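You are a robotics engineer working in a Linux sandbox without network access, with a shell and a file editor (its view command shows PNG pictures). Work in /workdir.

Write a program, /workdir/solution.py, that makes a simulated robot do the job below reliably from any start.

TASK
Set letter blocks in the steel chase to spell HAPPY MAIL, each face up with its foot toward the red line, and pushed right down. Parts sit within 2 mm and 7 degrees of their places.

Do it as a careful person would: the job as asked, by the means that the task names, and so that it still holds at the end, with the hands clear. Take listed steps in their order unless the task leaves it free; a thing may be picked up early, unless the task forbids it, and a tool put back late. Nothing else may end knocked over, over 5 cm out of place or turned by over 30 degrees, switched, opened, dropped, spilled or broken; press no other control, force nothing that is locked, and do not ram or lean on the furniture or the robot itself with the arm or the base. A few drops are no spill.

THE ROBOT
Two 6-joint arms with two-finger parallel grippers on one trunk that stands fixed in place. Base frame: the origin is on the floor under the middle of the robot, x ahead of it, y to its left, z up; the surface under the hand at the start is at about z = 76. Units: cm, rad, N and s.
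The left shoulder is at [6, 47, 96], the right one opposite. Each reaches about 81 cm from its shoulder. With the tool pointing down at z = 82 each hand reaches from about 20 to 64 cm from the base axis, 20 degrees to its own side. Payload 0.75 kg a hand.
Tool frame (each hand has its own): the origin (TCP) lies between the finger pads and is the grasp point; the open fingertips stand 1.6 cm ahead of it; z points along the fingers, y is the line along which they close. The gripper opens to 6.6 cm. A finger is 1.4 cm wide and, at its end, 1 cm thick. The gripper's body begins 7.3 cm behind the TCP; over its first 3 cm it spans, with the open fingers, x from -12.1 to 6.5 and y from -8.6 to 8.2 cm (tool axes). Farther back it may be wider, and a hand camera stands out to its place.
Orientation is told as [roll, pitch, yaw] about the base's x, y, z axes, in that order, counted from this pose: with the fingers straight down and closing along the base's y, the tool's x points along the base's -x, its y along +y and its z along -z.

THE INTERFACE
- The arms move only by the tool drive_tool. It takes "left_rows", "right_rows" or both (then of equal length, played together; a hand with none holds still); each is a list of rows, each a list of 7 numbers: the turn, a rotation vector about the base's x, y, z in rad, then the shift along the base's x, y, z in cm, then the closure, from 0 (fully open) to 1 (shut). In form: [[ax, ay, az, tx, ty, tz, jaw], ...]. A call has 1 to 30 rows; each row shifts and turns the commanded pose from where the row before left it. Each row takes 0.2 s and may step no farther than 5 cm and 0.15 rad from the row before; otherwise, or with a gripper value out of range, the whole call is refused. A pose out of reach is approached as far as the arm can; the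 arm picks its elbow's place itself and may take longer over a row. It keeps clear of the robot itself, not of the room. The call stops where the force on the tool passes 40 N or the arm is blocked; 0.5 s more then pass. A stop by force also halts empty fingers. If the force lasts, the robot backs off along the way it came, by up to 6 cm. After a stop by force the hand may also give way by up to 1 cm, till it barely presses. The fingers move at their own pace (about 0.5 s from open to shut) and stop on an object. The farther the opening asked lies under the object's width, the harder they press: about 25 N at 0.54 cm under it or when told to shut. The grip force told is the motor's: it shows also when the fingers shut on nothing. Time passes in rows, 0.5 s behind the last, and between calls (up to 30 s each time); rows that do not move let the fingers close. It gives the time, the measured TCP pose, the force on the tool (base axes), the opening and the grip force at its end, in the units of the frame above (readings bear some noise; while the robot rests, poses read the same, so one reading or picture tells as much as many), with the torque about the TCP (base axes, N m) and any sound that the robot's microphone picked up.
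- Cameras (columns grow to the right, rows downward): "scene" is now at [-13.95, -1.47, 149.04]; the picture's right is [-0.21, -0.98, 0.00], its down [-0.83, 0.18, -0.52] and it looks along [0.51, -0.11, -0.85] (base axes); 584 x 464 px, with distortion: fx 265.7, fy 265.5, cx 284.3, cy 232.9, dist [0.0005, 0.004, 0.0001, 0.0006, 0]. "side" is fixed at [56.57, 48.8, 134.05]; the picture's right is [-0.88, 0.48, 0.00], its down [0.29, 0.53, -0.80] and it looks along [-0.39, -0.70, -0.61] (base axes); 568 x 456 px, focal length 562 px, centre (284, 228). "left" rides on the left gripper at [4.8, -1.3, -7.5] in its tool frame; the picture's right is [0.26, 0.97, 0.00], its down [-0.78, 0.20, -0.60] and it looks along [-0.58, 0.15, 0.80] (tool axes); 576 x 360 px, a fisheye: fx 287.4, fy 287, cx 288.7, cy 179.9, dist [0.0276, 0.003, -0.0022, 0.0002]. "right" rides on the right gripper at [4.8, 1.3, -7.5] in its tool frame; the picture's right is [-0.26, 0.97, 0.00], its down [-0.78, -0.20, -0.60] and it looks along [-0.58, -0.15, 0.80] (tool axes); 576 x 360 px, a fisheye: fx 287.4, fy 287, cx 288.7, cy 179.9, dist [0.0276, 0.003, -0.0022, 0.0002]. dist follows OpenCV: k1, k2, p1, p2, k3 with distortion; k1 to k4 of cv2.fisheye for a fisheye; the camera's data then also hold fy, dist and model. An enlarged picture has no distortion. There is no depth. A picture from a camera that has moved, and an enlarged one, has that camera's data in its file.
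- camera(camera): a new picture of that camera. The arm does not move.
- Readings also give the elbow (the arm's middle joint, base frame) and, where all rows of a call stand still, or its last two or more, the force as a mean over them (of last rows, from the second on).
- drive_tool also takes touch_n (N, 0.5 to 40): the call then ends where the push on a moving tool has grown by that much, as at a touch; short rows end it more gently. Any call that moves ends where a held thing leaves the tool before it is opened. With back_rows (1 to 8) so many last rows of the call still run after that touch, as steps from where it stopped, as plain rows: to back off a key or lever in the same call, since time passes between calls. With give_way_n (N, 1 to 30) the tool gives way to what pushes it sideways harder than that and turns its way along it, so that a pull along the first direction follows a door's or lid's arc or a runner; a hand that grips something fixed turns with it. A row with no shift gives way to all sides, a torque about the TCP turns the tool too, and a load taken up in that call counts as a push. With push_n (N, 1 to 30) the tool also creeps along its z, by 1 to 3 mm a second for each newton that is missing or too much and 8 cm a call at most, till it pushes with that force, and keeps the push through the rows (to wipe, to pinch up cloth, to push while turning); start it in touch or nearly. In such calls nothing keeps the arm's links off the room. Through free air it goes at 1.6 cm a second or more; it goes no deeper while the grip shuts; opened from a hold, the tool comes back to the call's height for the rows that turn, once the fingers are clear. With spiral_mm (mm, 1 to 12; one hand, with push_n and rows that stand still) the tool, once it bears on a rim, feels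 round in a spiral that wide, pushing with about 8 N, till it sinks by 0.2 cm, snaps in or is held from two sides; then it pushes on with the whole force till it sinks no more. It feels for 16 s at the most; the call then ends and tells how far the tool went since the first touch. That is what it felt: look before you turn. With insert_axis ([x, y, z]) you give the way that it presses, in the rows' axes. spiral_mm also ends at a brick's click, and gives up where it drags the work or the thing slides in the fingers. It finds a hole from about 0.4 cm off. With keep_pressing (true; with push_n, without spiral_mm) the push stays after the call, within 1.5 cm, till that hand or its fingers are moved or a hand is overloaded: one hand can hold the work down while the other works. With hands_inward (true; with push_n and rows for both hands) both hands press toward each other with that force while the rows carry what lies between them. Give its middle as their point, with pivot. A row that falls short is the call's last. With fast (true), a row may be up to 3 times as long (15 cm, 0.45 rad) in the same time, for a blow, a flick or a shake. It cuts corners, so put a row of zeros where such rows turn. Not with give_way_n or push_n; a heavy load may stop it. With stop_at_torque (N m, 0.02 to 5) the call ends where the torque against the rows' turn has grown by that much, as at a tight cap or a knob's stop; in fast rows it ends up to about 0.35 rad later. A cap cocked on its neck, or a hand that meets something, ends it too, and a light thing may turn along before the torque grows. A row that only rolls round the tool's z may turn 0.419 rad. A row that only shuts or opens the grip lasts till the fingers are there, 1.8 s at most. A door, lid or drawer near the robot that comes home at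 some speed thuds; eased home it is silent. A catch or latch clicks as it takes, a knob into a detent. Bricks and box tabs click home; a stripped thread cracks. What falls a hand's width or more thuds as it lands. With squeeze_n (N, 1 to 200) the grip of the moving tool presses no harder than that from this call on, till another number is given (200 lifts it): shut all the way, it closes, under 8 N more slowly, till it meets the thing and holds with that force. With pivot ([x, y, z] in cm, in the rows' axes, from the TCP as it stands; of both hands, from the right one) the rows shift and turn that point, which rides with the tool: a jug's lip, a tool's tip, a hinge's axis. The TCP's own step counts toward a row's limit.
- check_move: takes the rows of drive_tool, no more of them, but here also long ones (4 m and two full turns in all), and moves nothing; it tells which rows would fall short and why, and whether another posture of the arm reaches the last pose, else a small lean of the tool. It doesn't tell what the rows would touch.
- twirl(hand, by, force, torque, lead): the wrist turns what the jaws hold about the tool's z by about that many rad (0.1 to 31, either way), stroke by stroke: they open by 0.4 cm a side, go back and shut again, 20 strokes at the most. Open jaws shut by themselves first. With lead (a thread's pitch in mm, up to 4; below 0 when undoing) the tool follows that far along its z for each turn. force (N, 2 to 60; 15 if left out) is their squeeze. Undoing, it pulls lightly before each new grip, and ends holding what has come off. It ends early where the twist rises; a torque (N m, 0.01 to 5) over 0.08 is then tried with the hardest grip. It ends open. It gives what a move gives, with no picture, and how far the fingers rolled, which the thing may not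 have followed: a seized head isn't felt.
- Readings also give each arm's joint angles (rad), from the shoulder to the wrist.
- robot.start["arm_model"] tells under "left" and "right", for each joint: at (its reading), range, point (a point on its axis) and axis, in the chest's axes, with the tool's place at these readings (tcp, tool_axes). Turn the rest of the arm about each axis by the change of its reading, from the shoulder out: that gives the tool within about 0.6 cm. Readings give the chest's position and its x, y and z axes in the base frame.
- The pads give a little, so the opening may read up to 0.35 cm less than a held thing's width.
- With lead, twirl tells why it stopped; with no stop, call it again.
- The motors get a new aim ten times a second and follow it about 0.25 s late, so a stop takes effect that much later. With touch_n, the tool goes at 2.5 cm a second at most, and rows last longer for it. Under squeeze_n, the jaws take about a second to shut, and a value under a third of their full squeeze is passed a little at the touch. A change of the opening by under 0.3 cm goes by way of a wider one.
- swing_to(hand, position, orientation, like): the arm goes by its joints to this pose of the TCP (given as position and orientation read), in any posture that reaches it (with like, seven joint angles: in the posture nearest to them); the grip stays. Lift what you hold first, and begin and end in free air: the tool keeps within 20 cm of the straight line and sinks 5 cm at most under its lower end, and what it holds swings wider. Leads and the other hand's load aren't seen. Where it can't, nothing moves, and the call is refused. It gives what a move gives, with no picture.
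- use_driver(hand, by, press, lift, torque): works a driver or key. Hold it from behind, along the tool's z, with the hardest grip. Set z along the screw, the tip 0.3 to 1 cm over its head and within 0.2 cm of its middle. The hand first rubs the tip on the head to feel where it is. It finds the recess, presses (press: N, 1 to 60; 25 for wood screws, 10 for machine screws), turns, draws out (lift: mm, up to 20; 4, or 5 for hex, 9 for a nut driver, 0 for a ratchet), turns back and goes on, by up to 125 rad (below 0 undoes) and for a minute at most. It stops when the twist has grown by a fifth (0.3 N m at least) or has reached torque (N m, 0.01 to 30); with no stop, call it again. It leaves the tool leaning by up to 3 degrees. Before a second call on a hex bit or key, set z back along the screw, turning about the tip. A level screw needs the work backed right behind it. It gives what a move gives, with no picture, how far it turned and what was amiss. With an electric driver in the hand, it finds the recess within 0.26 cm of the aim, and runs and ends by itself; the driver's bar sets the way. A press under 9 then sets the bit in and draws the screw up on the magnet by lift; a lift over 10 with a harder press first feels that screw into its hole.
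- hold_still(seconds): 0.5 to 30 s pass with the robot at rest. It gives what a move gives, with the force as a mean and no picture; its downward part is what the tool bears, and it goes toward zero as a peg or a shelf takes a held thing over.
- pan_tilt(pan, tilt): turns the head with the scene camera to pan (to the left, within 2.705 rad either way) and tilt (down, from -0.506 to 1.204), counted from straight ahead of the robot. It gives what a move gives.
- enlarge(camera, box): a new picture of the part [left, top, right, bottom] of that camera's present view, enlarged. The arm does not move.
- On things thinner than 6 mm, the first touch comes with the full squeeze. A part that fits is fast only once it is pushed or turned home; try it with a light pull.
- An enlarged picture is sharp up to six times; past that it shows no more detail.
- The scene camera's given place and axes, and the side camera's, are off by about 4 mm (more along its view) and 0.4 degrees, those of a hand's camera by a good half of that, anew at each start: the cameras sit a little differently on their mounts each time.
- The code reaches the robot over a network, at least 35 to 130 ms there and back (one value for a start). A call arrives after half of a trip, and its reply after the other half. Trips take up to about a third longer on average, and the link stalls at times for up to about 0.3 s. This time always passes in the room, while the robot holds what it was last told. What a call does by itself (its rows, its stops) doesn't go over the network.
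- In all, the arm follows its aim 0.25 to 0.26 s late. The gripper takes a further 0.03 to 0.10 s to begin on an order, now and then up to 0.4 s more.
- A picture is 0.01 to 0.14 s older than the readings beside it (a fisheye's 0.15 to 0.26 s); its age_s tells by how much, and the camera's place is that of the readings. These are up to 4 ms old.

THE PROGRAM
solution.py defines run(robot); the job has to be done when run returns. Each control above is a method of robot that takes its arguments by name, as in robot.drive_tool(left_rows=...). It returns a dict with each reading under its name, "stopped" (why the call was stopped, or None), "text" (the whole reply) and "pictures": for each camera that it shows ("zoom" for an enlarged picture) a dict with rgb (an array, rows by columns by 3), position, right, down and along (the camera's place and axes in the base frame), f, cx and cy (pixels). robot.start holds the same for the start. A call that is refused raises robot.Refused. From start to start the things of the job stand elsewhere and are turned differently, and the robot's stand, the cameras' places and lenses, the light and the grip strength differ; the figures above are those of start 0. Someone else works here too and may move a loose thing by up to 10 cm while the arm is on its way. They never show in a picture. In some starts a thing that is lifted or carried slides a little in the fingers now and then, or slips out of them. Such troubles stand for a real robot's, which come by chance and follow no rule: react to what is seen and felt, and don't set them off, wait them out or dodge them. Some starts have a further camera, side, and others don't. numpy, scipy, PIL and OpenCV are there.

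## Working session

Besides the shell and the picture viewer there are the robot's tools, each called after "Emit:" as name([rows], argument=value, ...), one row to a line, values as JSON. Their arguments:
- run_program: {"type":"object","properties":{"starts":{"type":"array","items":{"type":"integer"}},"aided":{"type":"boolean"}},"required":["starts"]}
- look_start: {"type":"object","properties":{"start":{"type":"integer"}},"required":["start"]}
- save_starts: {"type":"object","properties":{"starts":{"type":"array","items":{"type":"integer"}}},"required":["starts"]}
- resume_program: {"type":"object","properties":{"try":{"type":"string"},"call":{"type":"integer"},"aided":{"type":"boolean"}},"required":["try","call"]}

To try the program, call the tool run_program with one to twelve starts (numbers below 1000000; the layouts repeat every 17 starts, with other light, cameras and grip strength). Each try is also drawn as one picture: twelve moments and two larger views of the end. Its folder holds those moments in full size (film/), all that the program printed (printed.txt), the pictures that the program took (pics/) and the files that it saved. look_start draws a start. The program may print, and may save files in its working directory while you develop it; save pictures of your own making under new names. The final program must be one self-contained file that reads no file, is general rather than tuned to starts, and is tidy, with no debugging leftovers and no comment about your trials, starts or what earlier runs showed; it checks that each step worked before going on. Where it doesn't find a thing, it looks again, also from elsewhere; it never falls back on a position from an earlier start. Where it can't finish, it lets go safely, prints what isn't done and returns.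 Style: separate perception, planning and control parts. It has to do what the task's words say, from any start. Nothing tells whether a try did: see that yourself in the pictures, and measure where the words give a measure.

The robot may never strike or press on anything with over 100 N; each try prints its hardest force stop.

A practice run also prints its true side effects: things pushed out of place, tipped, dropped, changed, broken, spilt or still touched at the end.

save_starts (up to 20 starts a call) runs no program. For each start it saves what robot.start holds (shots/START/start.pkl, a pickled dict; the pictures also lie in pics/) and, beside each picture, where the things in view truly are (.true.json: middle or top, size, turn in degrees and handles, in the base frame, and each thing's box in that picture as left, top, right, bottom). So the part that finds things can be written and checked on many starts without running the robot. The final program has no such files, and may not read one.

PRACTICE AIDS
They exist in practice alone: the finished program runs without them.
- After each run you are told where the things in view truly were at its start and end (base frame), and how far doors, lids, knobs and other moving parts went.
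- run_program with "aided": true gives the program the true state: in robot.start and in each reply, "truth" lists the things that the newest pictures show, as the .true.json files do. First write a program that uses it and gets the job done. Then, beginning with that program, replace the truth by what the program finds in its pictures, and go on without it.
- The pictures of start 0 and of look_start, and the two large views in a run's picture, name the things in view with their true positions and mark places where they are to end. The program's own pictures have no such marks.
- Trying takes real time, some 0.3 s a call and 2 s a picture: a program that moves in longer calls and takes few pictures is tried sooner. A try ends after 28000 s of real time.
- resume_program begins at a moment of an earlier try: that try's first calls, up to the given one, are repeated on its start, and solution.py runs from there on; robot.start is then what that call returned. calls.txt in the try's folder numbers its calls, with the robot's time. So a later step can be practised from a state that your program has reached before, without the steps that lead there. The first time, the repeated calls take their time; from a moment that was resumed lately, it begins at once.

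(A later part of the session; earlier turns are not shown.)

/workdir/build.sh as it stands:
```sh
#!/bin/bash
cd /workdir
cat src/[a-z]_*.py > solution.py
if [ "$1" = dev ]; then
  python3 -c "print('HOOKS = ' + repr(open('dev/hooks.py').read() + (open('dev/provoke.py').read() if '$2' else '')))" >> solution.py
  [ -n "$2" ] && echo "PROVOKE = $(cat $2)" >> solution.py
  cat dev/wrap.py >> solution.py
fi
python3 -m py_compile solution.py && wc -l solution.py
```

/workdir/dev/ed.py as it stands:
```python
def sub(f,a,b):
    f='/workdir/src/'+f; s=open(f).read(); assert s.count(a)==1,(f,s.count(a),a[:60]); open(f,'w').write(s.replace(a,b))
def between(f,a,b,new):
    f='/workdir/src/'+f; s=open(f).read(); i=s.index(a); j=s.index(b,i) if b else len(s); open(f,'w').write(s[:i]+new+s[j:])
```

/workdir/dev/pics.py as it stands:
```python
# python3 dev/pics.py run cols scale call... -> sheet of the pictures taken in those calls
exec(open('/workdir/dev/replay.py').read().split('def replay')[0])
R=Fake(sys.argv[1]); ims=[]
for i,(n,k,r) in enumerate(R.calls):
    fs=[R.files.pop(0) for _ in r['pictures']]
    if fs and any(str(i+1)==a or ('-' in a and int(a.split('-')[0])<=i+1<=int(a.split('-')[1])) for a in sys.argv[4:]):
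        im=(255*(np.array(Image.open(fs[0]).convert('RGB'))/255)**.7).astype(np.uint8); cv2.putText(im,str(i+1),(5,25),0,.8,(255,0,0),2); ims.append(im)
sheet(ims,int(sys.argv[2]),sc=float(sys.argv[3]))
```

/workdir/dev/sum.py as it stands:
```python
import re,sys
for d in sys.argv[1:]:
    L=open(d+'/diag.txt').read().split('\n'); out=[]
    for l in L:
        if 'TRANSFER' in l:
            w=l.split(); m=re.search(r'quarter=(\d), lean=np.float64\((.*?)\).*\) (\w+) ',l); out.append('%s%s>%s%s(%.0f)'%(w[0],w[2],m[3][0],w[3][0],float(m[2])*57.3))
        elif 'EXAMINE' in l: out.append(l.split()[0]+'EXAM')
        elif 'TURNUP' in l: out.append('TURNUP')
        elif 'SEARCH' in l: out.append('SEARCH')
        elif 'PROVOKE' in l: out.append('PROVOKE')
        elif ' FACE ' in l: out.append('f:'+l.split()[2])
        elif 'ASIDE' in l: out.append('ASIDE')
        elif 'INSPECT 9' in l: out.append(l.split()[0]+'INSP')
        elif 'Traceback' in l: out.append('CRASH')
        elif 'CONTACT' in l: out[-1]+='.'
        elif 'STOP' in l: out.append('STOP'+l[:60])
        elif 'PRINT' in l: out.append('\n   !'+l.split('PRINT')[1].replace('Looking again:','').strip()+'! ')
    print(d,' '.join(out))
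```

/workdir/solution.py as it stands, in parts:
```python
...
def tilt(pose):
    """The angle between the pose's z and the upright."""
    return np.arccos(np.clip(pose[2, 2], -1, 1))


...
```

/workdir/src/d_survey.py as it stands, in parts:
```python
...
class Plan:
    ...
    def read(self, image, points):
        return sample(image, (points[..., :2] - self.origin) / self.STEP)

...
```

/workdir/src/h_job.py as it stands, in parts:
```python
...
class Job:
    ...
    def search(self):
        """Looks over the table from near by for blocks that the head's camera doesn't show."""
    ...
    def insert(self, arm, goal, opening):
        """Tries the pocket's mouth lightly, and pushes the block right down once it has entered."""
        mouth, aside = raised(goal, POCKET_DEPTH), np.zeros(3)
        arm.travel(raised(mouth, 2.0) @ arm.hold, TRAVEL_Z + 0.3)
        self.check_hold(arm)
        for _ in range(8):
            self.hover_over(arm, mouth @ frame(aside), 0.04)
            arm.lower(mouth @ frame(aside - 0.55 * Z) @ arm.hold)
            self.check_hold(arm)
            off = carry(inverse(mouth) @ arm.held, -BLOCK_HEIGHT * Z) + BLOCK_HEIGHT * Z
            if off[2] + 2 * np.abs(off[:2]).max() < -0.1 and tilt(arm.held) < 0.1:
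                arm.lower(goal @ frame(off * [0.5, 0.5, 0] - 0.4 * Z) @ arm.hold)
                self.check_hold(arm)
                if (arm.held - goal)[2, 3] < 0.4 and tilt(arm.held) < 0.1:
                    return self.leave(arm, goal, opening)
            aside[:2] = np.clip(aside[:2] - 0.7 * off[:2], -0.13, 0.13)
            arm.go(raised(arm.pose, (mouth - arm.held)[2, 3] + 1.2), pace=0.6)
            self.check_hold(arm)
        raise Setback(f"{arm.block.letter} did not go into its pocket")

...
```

Emit:
run_program(starts=[14,21,22], aided=true)

```text
start 14: the program ran to its end; ended at 1116 s after 712 calls; force stops 0; side effects: none; picture: runs/028_start14/film.png
truly, at the start (base frame, cm): letter h block middle [43.8, -7.5, 77.6], turned -150.0 degrees; letter a block middle [38.9, -19.9, 77.6], turned 174.0 degrees; letter p block middle [38.9, -3.4, 77.6], turned -3.0 degrees; letter p block middle [42.9, -18.2, 77.6], turned -169.0 degrees; letter y block middle [38.9, -9.0, 77.6], turned -101.0 degrees; letter m block middle [27.8, -27.8, 77.2], turned -143.0 degrees; letter a block middle [44.3, 7.0, 77.6], turned -82.0 degrees; letter i block middle [44.3, 1.8, 77.6], turned -90.0 degrees; letter l block middle [38.6, 9.4, 77.6], turned 102.0 degrees; letter e block middle [38.9, -14.2, 77.6], turned -78.0 degrees; letter r block middle [44.3, -14.6, 77.6], turned -100.0 degrees; letter t block middle [44.3, -25.1, 77.6], turned -81.0 degrees; type tray middle [41.6, -9.0, 76.5], turned -90.0 degrees; steel chase middle [29.2, -9.0, 76.7], turned -90.0 degrees; letter s block middle [44.3, -3.7, 77.6], turned -101.0 degrees; letter o block middle [38.9, 1.8, 77.6], turned -95.0 degrees
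truly, at the end (base frame, cm): letter h block middle [29.8, 2.0, 77.7], turned -90.0 degrees; letter a block middle [29.8, -15.1, 77.7], turned -90.0 degrees; letter p block middle [29.8, -2.9, 77.7], turned -90.0 degrees; letter p block middle [29.8, -5.3, 77.7], turned -90.0 degrees; letter y block middle [29.8, -7.7, 77.7], turned -90.0 degrees; letter m block middle [29.8, -12.6, 77.7], turned -90.0 degrees; letter a block middle [29.8, -0.5, 77.7], turned -90.0 degrees; letter i block middle [29.8, -17.6, 77.7], turned -90.0 degrees; letter l block middle [29.8, -20.0, 77.7], turned -90.0 degrees; letter t block middle [44.3, -25.1, 77.6], turned -81.0 degrees; black card strip middle [57.3, -37.5, 76.0]; patterned paper strip middle [59.8, -45.2, 76.1]; letter e block middle [38.9, -14.2, 77.6], turned -78.0 degrees; card scrap middle [54.5, -23.5, 76.0], turned -76.0 degrees; letter r block middle [44.3, -14.6, 77.6], turned -101.0 degrees; steel chase middle [29.2, -9.0, 76.7], turned -90.0 degrees
Looking again: provoked
Looking again: provoked
Looking again: provoked
Looking again: provoked
Looking again: provoked
HAPPY MAIL is set.

start 21: the program ran to its end; ended at 1267 s after 801 calls; force stops 0; side effects: none; picture: runs/028_start21/film.png
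truly, at the start (base frame, cm): letter h block middle [42.8, -9.5, 77.6], turned 45.0 degrees; letter a block middle [38.9, -19.9, 77.6], turned 174.0 degrees; letter p block middle [38.9, -3.4, 77.6], turned -3.0 degrees; letter p block middle [44.3, -19.9, 77.6], turned 99.0 degrees; letter y block middle [38.9, -9.0, 77.6], turned -101.0 degrees; letter m block middle [30.7, -36.9, 77.2], turned -158.0 degrees; letter a block middle [42.6, 8.8, 77.6], turned 145.0 degrees; letter i block middle [43.7, 0.6, 77.6], turned -24.0 degrees; letter l block middle [37.2, 9.6, 77.6], turned -13.0 degrees; letter o block middle [38.9, 1.8, 77.6], turned -95.0 degrees; gift tag middle [55.0, 8.0, 76.0], turned 12.0 degrees; letter s block middle [44.3, -3.7, 77.6], turned -101.0 degrees; gift tag middle [54.0, 0.0, 76.0], turned -5.0 degrees; letter e block middle [38.9, -14.2, 77.6], turned -78.0 degrees; steel chase middle [29.2, -9.0, 76.7], turned -90.0 degrees; type tray middle [41.6, -9.0, 76.5], turned -90.0 degrees
truly, at the end (base frame, cm): letter h block middle [29.8, 2.1, 77.7], turned -90.0 degrees; letter a block middle [29.8, -15.1, 77.7], turned -90.0 degrees; letter p block middle [29.8, -5.4, 77.7], turned -90.0 degrees; letter p block middle [29.8, -2.8, 77.7], turned -90.0 degrees; letter y block middle [29.8, -7.7, 77.7], turned -90.0 degrees; letter m block middle [29.8, -12.6, 77.7], turned -90.0 degrees; letter a block middle [29.8, -0.5, 77.7], turned -90.0 degrees; letter i block middle [29.8, -17.6, 77.7], turned -90.0 degrees; letter l block middle [29.8, -20.0, 77.7], turned -90.0 degrees; letter t block middle [44.3, -25.1, 77.6], turned -81.0 degrees; black card strip middle [57.3, -37.5, 76.0]; patterned paper strip middle [59.8, -45.2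, 76.1]; letter e block middle [38.9, -14.2, 77.6], turned -78.0 degrees; card scrap middle [54.5, -23.5, 76.0], turned -76.0 degrees; letter r block middle [44.3, -14.6, 77.6], turned -101.0 degrees; steel chase middle [29.2, -9.0, 76.7], turned -90.0 degrees
truly, parts that move: letter scale tare button slides from 0 (shut) to 2 (open) mm: -0 at the start, -0 to -0 on the way, -0 at the end
Looking again: provoked
Looking again: provoked
Looking again: provoked
Looking again: provoked
Looking again: provoked
HAPPY MAIL is set.

start 22: the program ran to its end; ended at 2998 s after 1352 calls; force stops 0; side effects: none; picture: runs/028_start22/film.png
truly, at the start (base frame, cm): letter h block middle [48.1, 3.6, 77.6], turned -10.0 degrees; letter a block middle [43.7, -6.9, 77.6], turned 175.0 degrees; letter p block middle [43.4, 9.6, 77.6], turned -2.0 degrees; letter p block middle [49.1, -6.8, 77.6], turned 100.0 degrees; letter y block middle [43.5, 4.0, 77.6], turned -100.0 degrees; letter m block middle [42.4, -13.6, 77.6], turned 54.0 degrees; letter a block middle [47.5, 22.5, 77.6], turned -117.0 degrees; letter i block middle [48.6, 14.9, 77.6], turned -89.0 degrees; letter l block middle [43.1, 20.1, 77.6], turned -81.0 degrees; steel chase middle [34.2, 1.0, 76.7], turned -90.0 degrees; letter e block middle [43.6, -1.2, 77.6], turned -77.0 degrees; letter o block middle [43.2, 14.8, 77.6], turned -94.0 degrees; letter r block middle [49.0, -1.4, 77.6], turned -99.0 degrees; letter t block middle [49.2, -12.0, 77.6], turned -79.0 degrees; type tray middle [46.2, 4.0, 76.5], turned -89.0 degrees; letter s block middle [48.8, 9.4, 77.6], turned -99.0 degrees
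truly, at the end (base frame, cm): letter h block middle [34.8, 12.0, 77.7], turned -90.0 degrees; letter a block middle [34.8, -5.1, 77.7], turned -90.0 degrees; letter p block middle [34.8, 7.1, 77.7], turned -90.0 degrees; letter p block middle [34.8, 4.6, 77.7], turned -90.0 degrees; letter y block middle [34.8, 2.2, 77.7], turned -90.0 degrees; letter m block middle [34.8, -2.6, 77.7], turned -90.0 degrees; letter a block middle [34.8, 9.5, 77.7], turned -90.0 degrees; letter i block middle [34.8, -7.6, 77.7], turned -90.0 degrees; letter l block middle [34.8, -10.0, 77.7], turned -90.0 degrees; letter o block middle [43.3, 14.7, 77.6], turned -94.0 degrees; patterned paper strip middle [64.9, -35.2, 76.1]; black card strip middle [62.3, -27.5, 76.0]
Looking again: provoked
Looking again: the left hand was stopped: stopped in row 17 (left hand): the held thing left the tool; the commanded pose is now the measured one
Looking again: provoked
Looking again: provoked
Looking again: provoked
Looking again: provoked
Looking again: not found: H
Looking again: not found: H
Looking again: not found: H
Looking again: not found: H
Looking again: H did not go into its pocket
HAPPY MAIL is set.
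```

```bash
cd /workdir; cp -r src keep/src028; python3 dev/sum.py runs/028_start22 | sed 's/ f:None//g' | cut -c1-420; n=$(grep -n "left the tool" runs/028_start22/diag.txt | head -1 | cut -d: -f1); sed -n "$((n-70)),$((n+4))p" runs/028_start22/diag.txt | grep -v "fit " | cut -c1-170 | tail -22; grep SURVEY runs/028_start22/diag.txt | sed 's/placed.*loose//' | cut -c1-120
```

```text
runs/028_start22 [17]H>0l(14). PROVOKE 
   !provoked!  ASIDE STOP[42] STOP stopped in row 17 (left hand): the held thing left 
   !the left hand was stopped: stopped in row 17 (left hand): the held thing left the tool; the commanded pose is now the measured one!  [58]EXAM [72]EXAM [87]EXAM [97]EXAM [112]A>1l(0)...... [160]P>Nr(14).... [187]P>2l(0). PROVOKE 
   !provoked!  [214]EXAM [227]EXAM f:P [234]?>Nl(0). ASIDE.. [251]EXAM f:P TURNUP f:P. ASIDE... [279]P>2l(7).... [317]P>3l(0). PROVOKE 
   !provoked!  [354]P>3l(0) 
   !DISTURBED P!  [358]M>6r(0).... [389]A>7r(0). PROVOKE 
   !provoked!  [413]P>3l(0) 
   !DISTURBED P!  [417]A>7r(0).... [453]I>8l(14). PROVOKE 
   !provoked!  ASIDE... [490]P>3l(0) 
   !DISTURBED P!  [494]I>8l(14).... [523]L>Nl(0)... [545]L>9r(0)..... [584]P>Nl(-0). ASIDE.. [603]P>3l(0).... [634]Y>4l(7).... SEARCH SEARCH SEARCH [677]EXAM SEARCH SEARCH [706]EXAM SEARCH [726]EXAM SEARCH [746]EXAM SEARCH 
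   !not found: H!  [769]EXAM SEARCH SEARCH SEARCH [796]EXAM SEARCH SEARCH [825]EXAM SEARCH [843]EXAM SEARCH [863]EXAM SEARCH 
   !not found: H!  [889]EXAM SEARCH SEARCH SEARCH [916]EXAM SEARCH SEARCH [945]EXAM SEARCH [965]EXAM SEARCH [985]EXAM SEARCH 
   !not found: H!  [1011]EXAM SEARCH SEARCH SEARCH [1038]EXAM SEARCH SEARCH SEARCH [1072]EXAM SEARCH SEARCH 
   !not found: H!  [1103]EXAM [1109]?>Nl(-14). ASIDE.. [1126]EXAM f:H TURNUP f:H. ASIDE.. [1159]H>0l(-0)......... 
   !H did not go into its pocket!  ASIDE... [1260]H>0l(0).... [1286]INSP 
   !HAPPY MAIL is set.! 
[7] SURVEY chase [34.82  1.1  77.43]  YOLMSTAPAPHERI
[51] SURVEY chase [34.82  1.1  77.43]  OYLSMTPAAPERI????
[214] SURVEY chase [34.82  1.1  77.43]  OYLSMTAPERI??
[354] SURVEY chase [34.82  1.1  77.43]  OYLMTASERPI
[413] SURVEY chase [34.82  1.1  77.43]  YOLATSERPI
[490] SURVEY chase [34.82  1.1  77.43]  LYOTSERPI
[769] SURVEY chase [34.82  1.1  77.43]  OTSER?
[889] SURVEY chase [34.82  1.1  77.43]  OTSER?
[1011] SURVEY chase [34.9   1.24 77.43]  ORETS?
[1103] SURVEY chase [34.74  1.02 77.43]  OSRTE?
[1260] SURVEY chase [34.82  1.1  77.43]  OHTSRE
[1352] SURVEY chase [34.82  1.1  77.43]  OTSREsed: invalid option -- '1'
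Usage: sed [OPTION]... {script-only-if-no-other-script} [input-file]...

  -n, --quiet, --silent
                 suppress automatic printing of pattern space
      --debug
                 annotate program execution
  -e script, --expression=script
                 add the script to the commands to be executed
  -f script-file, --file=script-file
                 add the contents of script-file to the commands to be executed
  --follow-symlinks
                 follow symlinks when processing in place
  -i[SUFFIX], --in-place[=SUFFIX]
                 edit files in place (makes backup if SUFFIX supplied)
  -l N, --line-length=N
                 specify the desired line-wrap length for the 'l' command
  --posix
                 disable all GNU extensions.
  -E, -r, --regexp-extended
                 use extended regular expressions in the script
                 (for portability use POSIX -E).
  -s, --separate
                 consider files as separate rather than as a single,
                 continuous long stream.
      --sandbox
                 operate in sandbox mode (disable e/r/w commands).
  -u, --unbuffered
                 load minimal amounts of data from the input files and flush
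                 the output buffers more often
  -z, --null-data
                 separate lines by NUL characters
      --help     display this help and exit
      --version  output version information and exit

If no -e, --expression, -f, or --file option is given, then the first
non-option argument is taken as the sed script to interpret.  All
remaining arguments are names of input files; if no input files are
specified, then the standard input is read.

GNU sed home page: <https://www.gnu.org/software/sed/>.
General help using GNU software: <https://www.gnu.org/gethelp/>.
```

```bash
cd /workdir && awk '/PROVOKE/,/^\[51\] SURVEY/' runs/028_start22/diag.txt | head -24 | grep -v "fit " | cut -c1-150; echo; awk '/^\[1126\]/,/did not go into/' runs/028_start22/diag.txt | grep "HELD\|TRANSFER\|hold change\|TURNUP\|FACE\|ASIDE" | cut -c1-150 | head -40; grep EXAMINE runs/028_start22/diag.txt | cut -c1-50 | sed -n '1,4p;7,12p;22,30p' | tr '\n' ' '; python3 dev/pics.py runs/028_start22 3 .7 50 768 772 775 1102 1106
```

```text
[26] PROVOKE ('mouth', (0.3, 0, 0))
[30]     go l [35.41 12.81 83.53] off mm [-0.26  0.21 -0.89] deg [-0.1   0.02 -0.11] 
[31]     go l [35.41 12.81 82.21] off mm [-0.69  0.35 -1.12] deg [-0.11 -0.01 -0.2 ] 
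[32]   hold change [-0.08 -0.    0.01 -0.06  0.24  0.38]
[32]   HELD H foot mm [ 0.92 -0.45 18.19] tilt 0.8 depth 1.06
[33]     go l [35.41 12.51 80.95] off mm [ 0.74 -0.28  1.77] deg [-0.06 -0.05 -0.22] 
[34]     go l [35.41 12.51 81.01] off mm [0.52 0.1  0.37] deg [-0.01  0.01 -0.01] 
[34]   settled [0.52 0.1  1.47]
[35]   hold change [ 0.    0.01  0.01 -0.11 -0.03  0.02]
[35]   HELD H foot mm [2.84 0.33 8.13] tilt 0.1 depth 1.06
[36]     go l [35.41 12.51 80.81] off mm [ 0.06 -0.18  1.13] deg [-0.01  0.   -0.01] 
[37]     go l [35.41 12.51 80.81] off mm [-0.15 -0.1   0.84] deg [-0.01 -0.    0.11] 
[37]   settled [-0.15 -0.1   1.94]
[38]   opening 3.4 3.4
[39] PRINT Looking again: provoked
[39] ASIDE H
[41]   hold change [-12.27   0.01 -17.04   0.59 -46.11  -0.34]

[1131]   FACE H at [42.44  8.2  77.4 ] [-0.99 -0.1   0.  ]
[1131] TURNUP [43.6   8.32 78.73]
[1135]   FACE H at [42.44  8.2  77.4 ] [-0.99 -0.1   0.  ]
[1146] ASIDE H
[1148]   hold change [ 0.01  0.18  0.29 -0.22  0.07  0.45]
[1159] TRANSFER H left Grip(quarter=2, lean=np.float64(-5.651452990785764e-17), depth=1.05, opening=3.0) 0 2.0 [44.13  7.27 78.73]
[1174]   hold change [-0.05 -0.06  0.31  0.1  -0.23  0.14]
[1174]   HELD H foot mm [ 1.21  0.29 19.97] tilt 0.2 depth 1.06
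[1176]   hold change [ 0.04  0.01  0.06 -0.05  0.07  0.03]
[1176]   HELD H foot mm [-0.17  1.26  7.94] tilt 0.2 depth 1.07
[1184]   hold change [ 0.1   0.02  0.22  0.22 -0.35 -0.06]
[1184]   HELD H foot mm [ 2.61  0.48 -5.55] tilt 0.6 depth 1.09
[1186]   hold change [-0.14 -0.03 -0.29 -0.22  0.37  0.1 ]
[1186]   HELD H foot mm [3.07 0.8  9.27] tilt 0.4 depth 1.06
[1188]   hold change [-0.01  0.   -0.02  0.1  -0.04 -0.01]
[1188]   HELD H foot mm [ 0.68 -0.8   6.51] tilt 0.4 depth 1.06
[1194]   hold change [ 0.14  0.03  0.29  0.32 -0.52 -0.15]
[1194]   HELD H foot mm [-0.43  0.04 -0.62] tilt 1.0 depth 1.09
[1196]   hold change [-0.12 -0.02 -0.25 -0.38  0.47  0.21]
[1196]   HELD H foot mm [ 0.85  0.68 11.92] tilt 0.5 depth 1.07
[1198]   hold change [ 0.01  0.    0.01  0.04  0.02 -0.07]
[1198]   HELD H foot mm [-0.33 -0.34  8.22] tilt 0.3 depth 1.07
[1201]   hold change [ 0.12  0.03  0.24  0.3  -0.48 -0.16]
[1201]   HELD H foot mm [ 0.39 -0.01 -0.71] tilt 1.0 depth 1.09
[1203]   hold change [-0.13 -0.03 -0.25 -0.29  0.5   0.14]
[1203]   HELD H foot mm [ 0.56  0.47 10.75] tilt 0.4 depth 1.07
[1205]   hold change [ 0.01 -0.    0.01  0.    0.05  0.04]
[1205]   HELD H foot mm [-0.29 -0.25  6.73] tilt 0.2 depth 1.07
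[1209]   hold change [ 0.1   0.03  0.21  0.19 -0.48 -0.11]
[1209]   HELD H foot mm [-0.79 -0.71 -0.76] tilt 0.7 depth 1.09
[1211]   hold change [-0.11 -0.03 -0.22 -0.14  0.41  0.09]
[1211]   HELD H foot mm [-0.31 -0.01 12.48] tilt 0.7 depth 1.07
[1213]   hold change [ 0.01 -0.    0.01 -0.03  0.04 -0.01]
[1213]   HELD H foot mm [-0.84 -0.25  7.71] tilt 0.2 depth 1.07
[1218]   hold change [ 0.12  0.03  0.25  0.25 -0.58 -0.09]
[1218]   HELD H foot mm [-0.23  1.09 -0.84] tilt 0.5 depth 1.09
[1220]   hold change [-0.13 -0.03 -0.25 -0.3   0.59  0.09]
[1220]   HELD H foot mm [ 0.14  2.15 12.2 ] tilt 0.2 depth 1.07
[1222]   hold change [ 0.01  0.    0.01 -0.01 -0.01  0.06]
[1222]   HELD H foot mm [-0.27 -0.08  7.33] tilt 0.3 depth 1.07
[58] EXAMINE [42.96 -6.72 78.73] [72] EXAMINE [42.48  9.52 78.73] [87] EXAMINE [48.32  2.32 78.73] [97] EXAMINE [48.16 -6.8  78.73] [251] EXAMINE [43.69  8.58 78.73] [677] EXAMINE [43.84  0.08 78.73] [706] EXAMINE [49.84 -0.08 78.73] [726] EXAMINE [43.68 -3.12 78.73] [746] EXAMINE [35.6  -8.39 79.76] [769] EXAMINE [48.32  2.24 78.73] [1011] EXAMINE [48.32  2.48 78.73] [1038] EXAMINE [43.84  0.08 78.73] [1072] EXAMINE [43.76 -3.04 78.73] [1103] EXAMINE [48.32  2.16 78.73] [1126] EXAMINE [43.61  8.49 78.73] 
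```

View /workdir/pics/a.png

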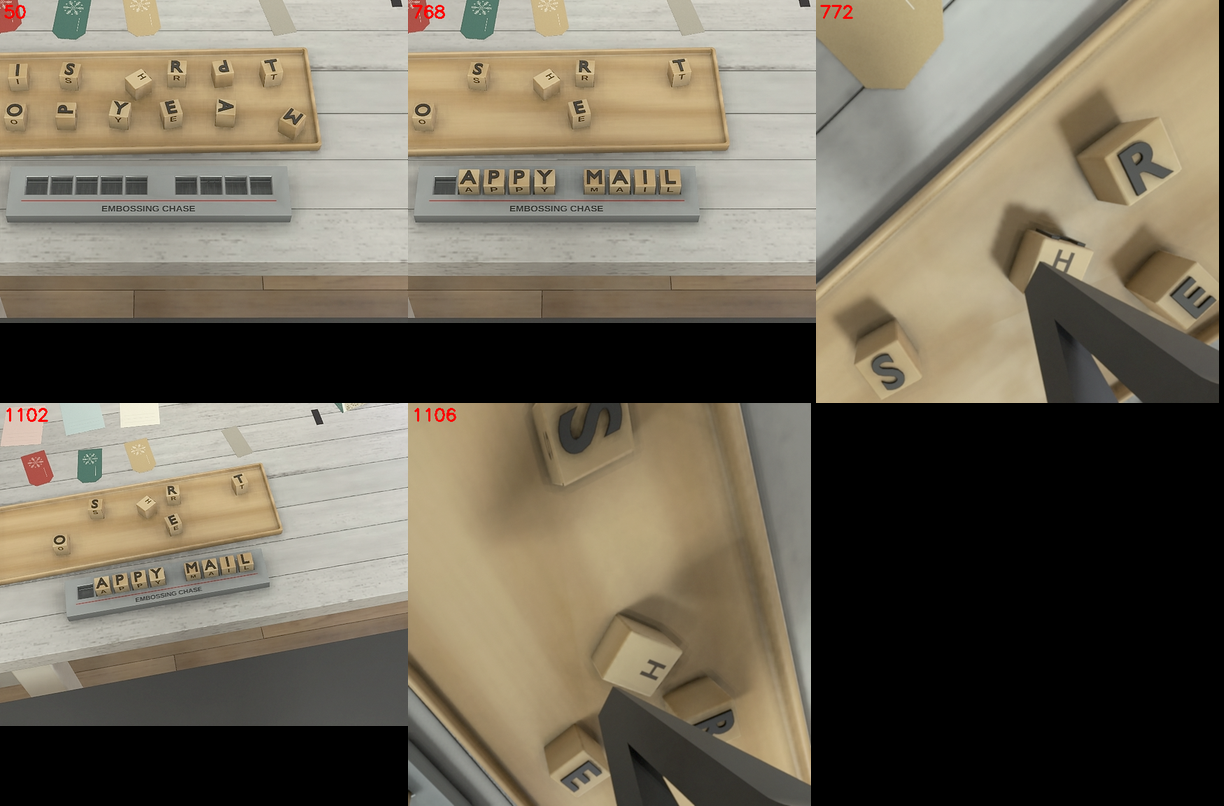

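```bash
cd /workdir && python3 - <<'E'
import re,glob,numpy as np
rows=[]
for d in sorted(glob.glob('runs/02[0-8]_*')):
    try: L=open(d+'/diag.txt').read().split('\n')
    except: continue
    H=[];contact=False
    for l in L:
        if 'CONTACT' in l: contact=True
        elif ' go ' in l: contact=False
        m=re.search(r'HELD (\w) foot mm \[(.*?)\] tilt (\S+)',l)
        if m: H.append((m[1],np.array(m[2].split(),float),float(m[3]),contact,l.split()[0]))
        elif 'TRANSFER' in l or 'PRINT' in l: H.append(None)
    for p,a,b in zip(H,H[1:],H[2:]):
        if p and a and b and a[3] and not p[3] and abs(a[1][1])<5:
            rows.append((d[5:],a[4],a[0],a[1][2],np.abs(a[1][:2]).max(),a[2],b[3],b[1][2]))
print(len(rows))
rej=[r for r in rows if not r[6]]; acc=[r for r in rows if r[6]]
print('rejected',len(rej),'deepest:'); [print(' ',r) for r in sorted(rej,key=lambda r:r[3])[:8]]
print('accepted',len(acc),'lateral max',sorted(r[4] for r in acc)[-6:],'shallowest',sorted(r[3] for r in acc)[-6:],'then not down',sum(r[7]>-5 for r in acc))
E
```

```text
328
rejected 95 deepest:
  ('021_start39', '[600]', 'I', np.float64(-5.81), np.float64(3.07), 0.9, False, np.float64(11.54))
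  ('028_start22', '[1184]', 'H', np.float64(-5.55), np.float64(2.61), 0.6, False, np.float64(9.27))
  ('022_start201', '[247]', 'I', np.float64(-2.45), np.float64(0.81), 0.5, False, np.float64(10.57))
  ('022_start203', '[264]', 'L', np.float64(-2.36), np.float64(0.72), 0.3, False, np.float64(11.27))
  ('025_start23', '[301]', 'M', np.float64(-2.34), np.float64(0.82), 0.5, False, np.float64(11.73))
  ('022_start205', '[111]', 'P', np.float64(-2.28), np.float64(0.74), 1.0, False, np.float64(9.67))
  ('026_start39', '[206]', 'H', np.float64(-2.25), np.float64(1.14), 1.6, False, np.float64(13.63))
  ('028_start14', '[635]', 'P', np.float64(-2.25), np.float64(0.92), 0.4, False, np.float64(10.81))
accepted 233 lateral max [np.float64(0.84), np.float64(0.93), np.float64(0.98), np.float64(0.98), np.float64(0.99), np.float64(1.03)] shallowest [np.float64(-1.96), np.float64(-1.94), np.float64(-1.92), np.float64(-1.91), np.float64(-1.8), np.float64(-1.79)] then not down 1
```

```bash
cd /workdir && python3 - <<'E'
exec(open('dev/ed.py').read())
sub('h_job.py','''            if off[2] + 2 * np.abs(off[:2]).max() < -0.1 and tilt(arm.held) < 0.1:''','''            if -off[2] > 0.1 + min(2 * np.abs(off[:2]).max(), 0.25) and tilt(arm.held) < 0.1:''')
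E
./build.sh; awk 'length>120' solution.py; python3 -m pyflakes solution.py 2>&1 | head -3; grep -nE "open\(|pickle|HOOKS|PROVOKE|truth" solution.py; cp -r src keep/src029; cp solution.py keep/solution_029.py; md5sum solution.py; diff keep/solution_023.py solution.py | grep -c '^[<>]'
```

```text
1863 solution.py
python3.13: No module named pyflakes
84cb55bb25587de58d3af71c94df1e2c  solution.py
100
```

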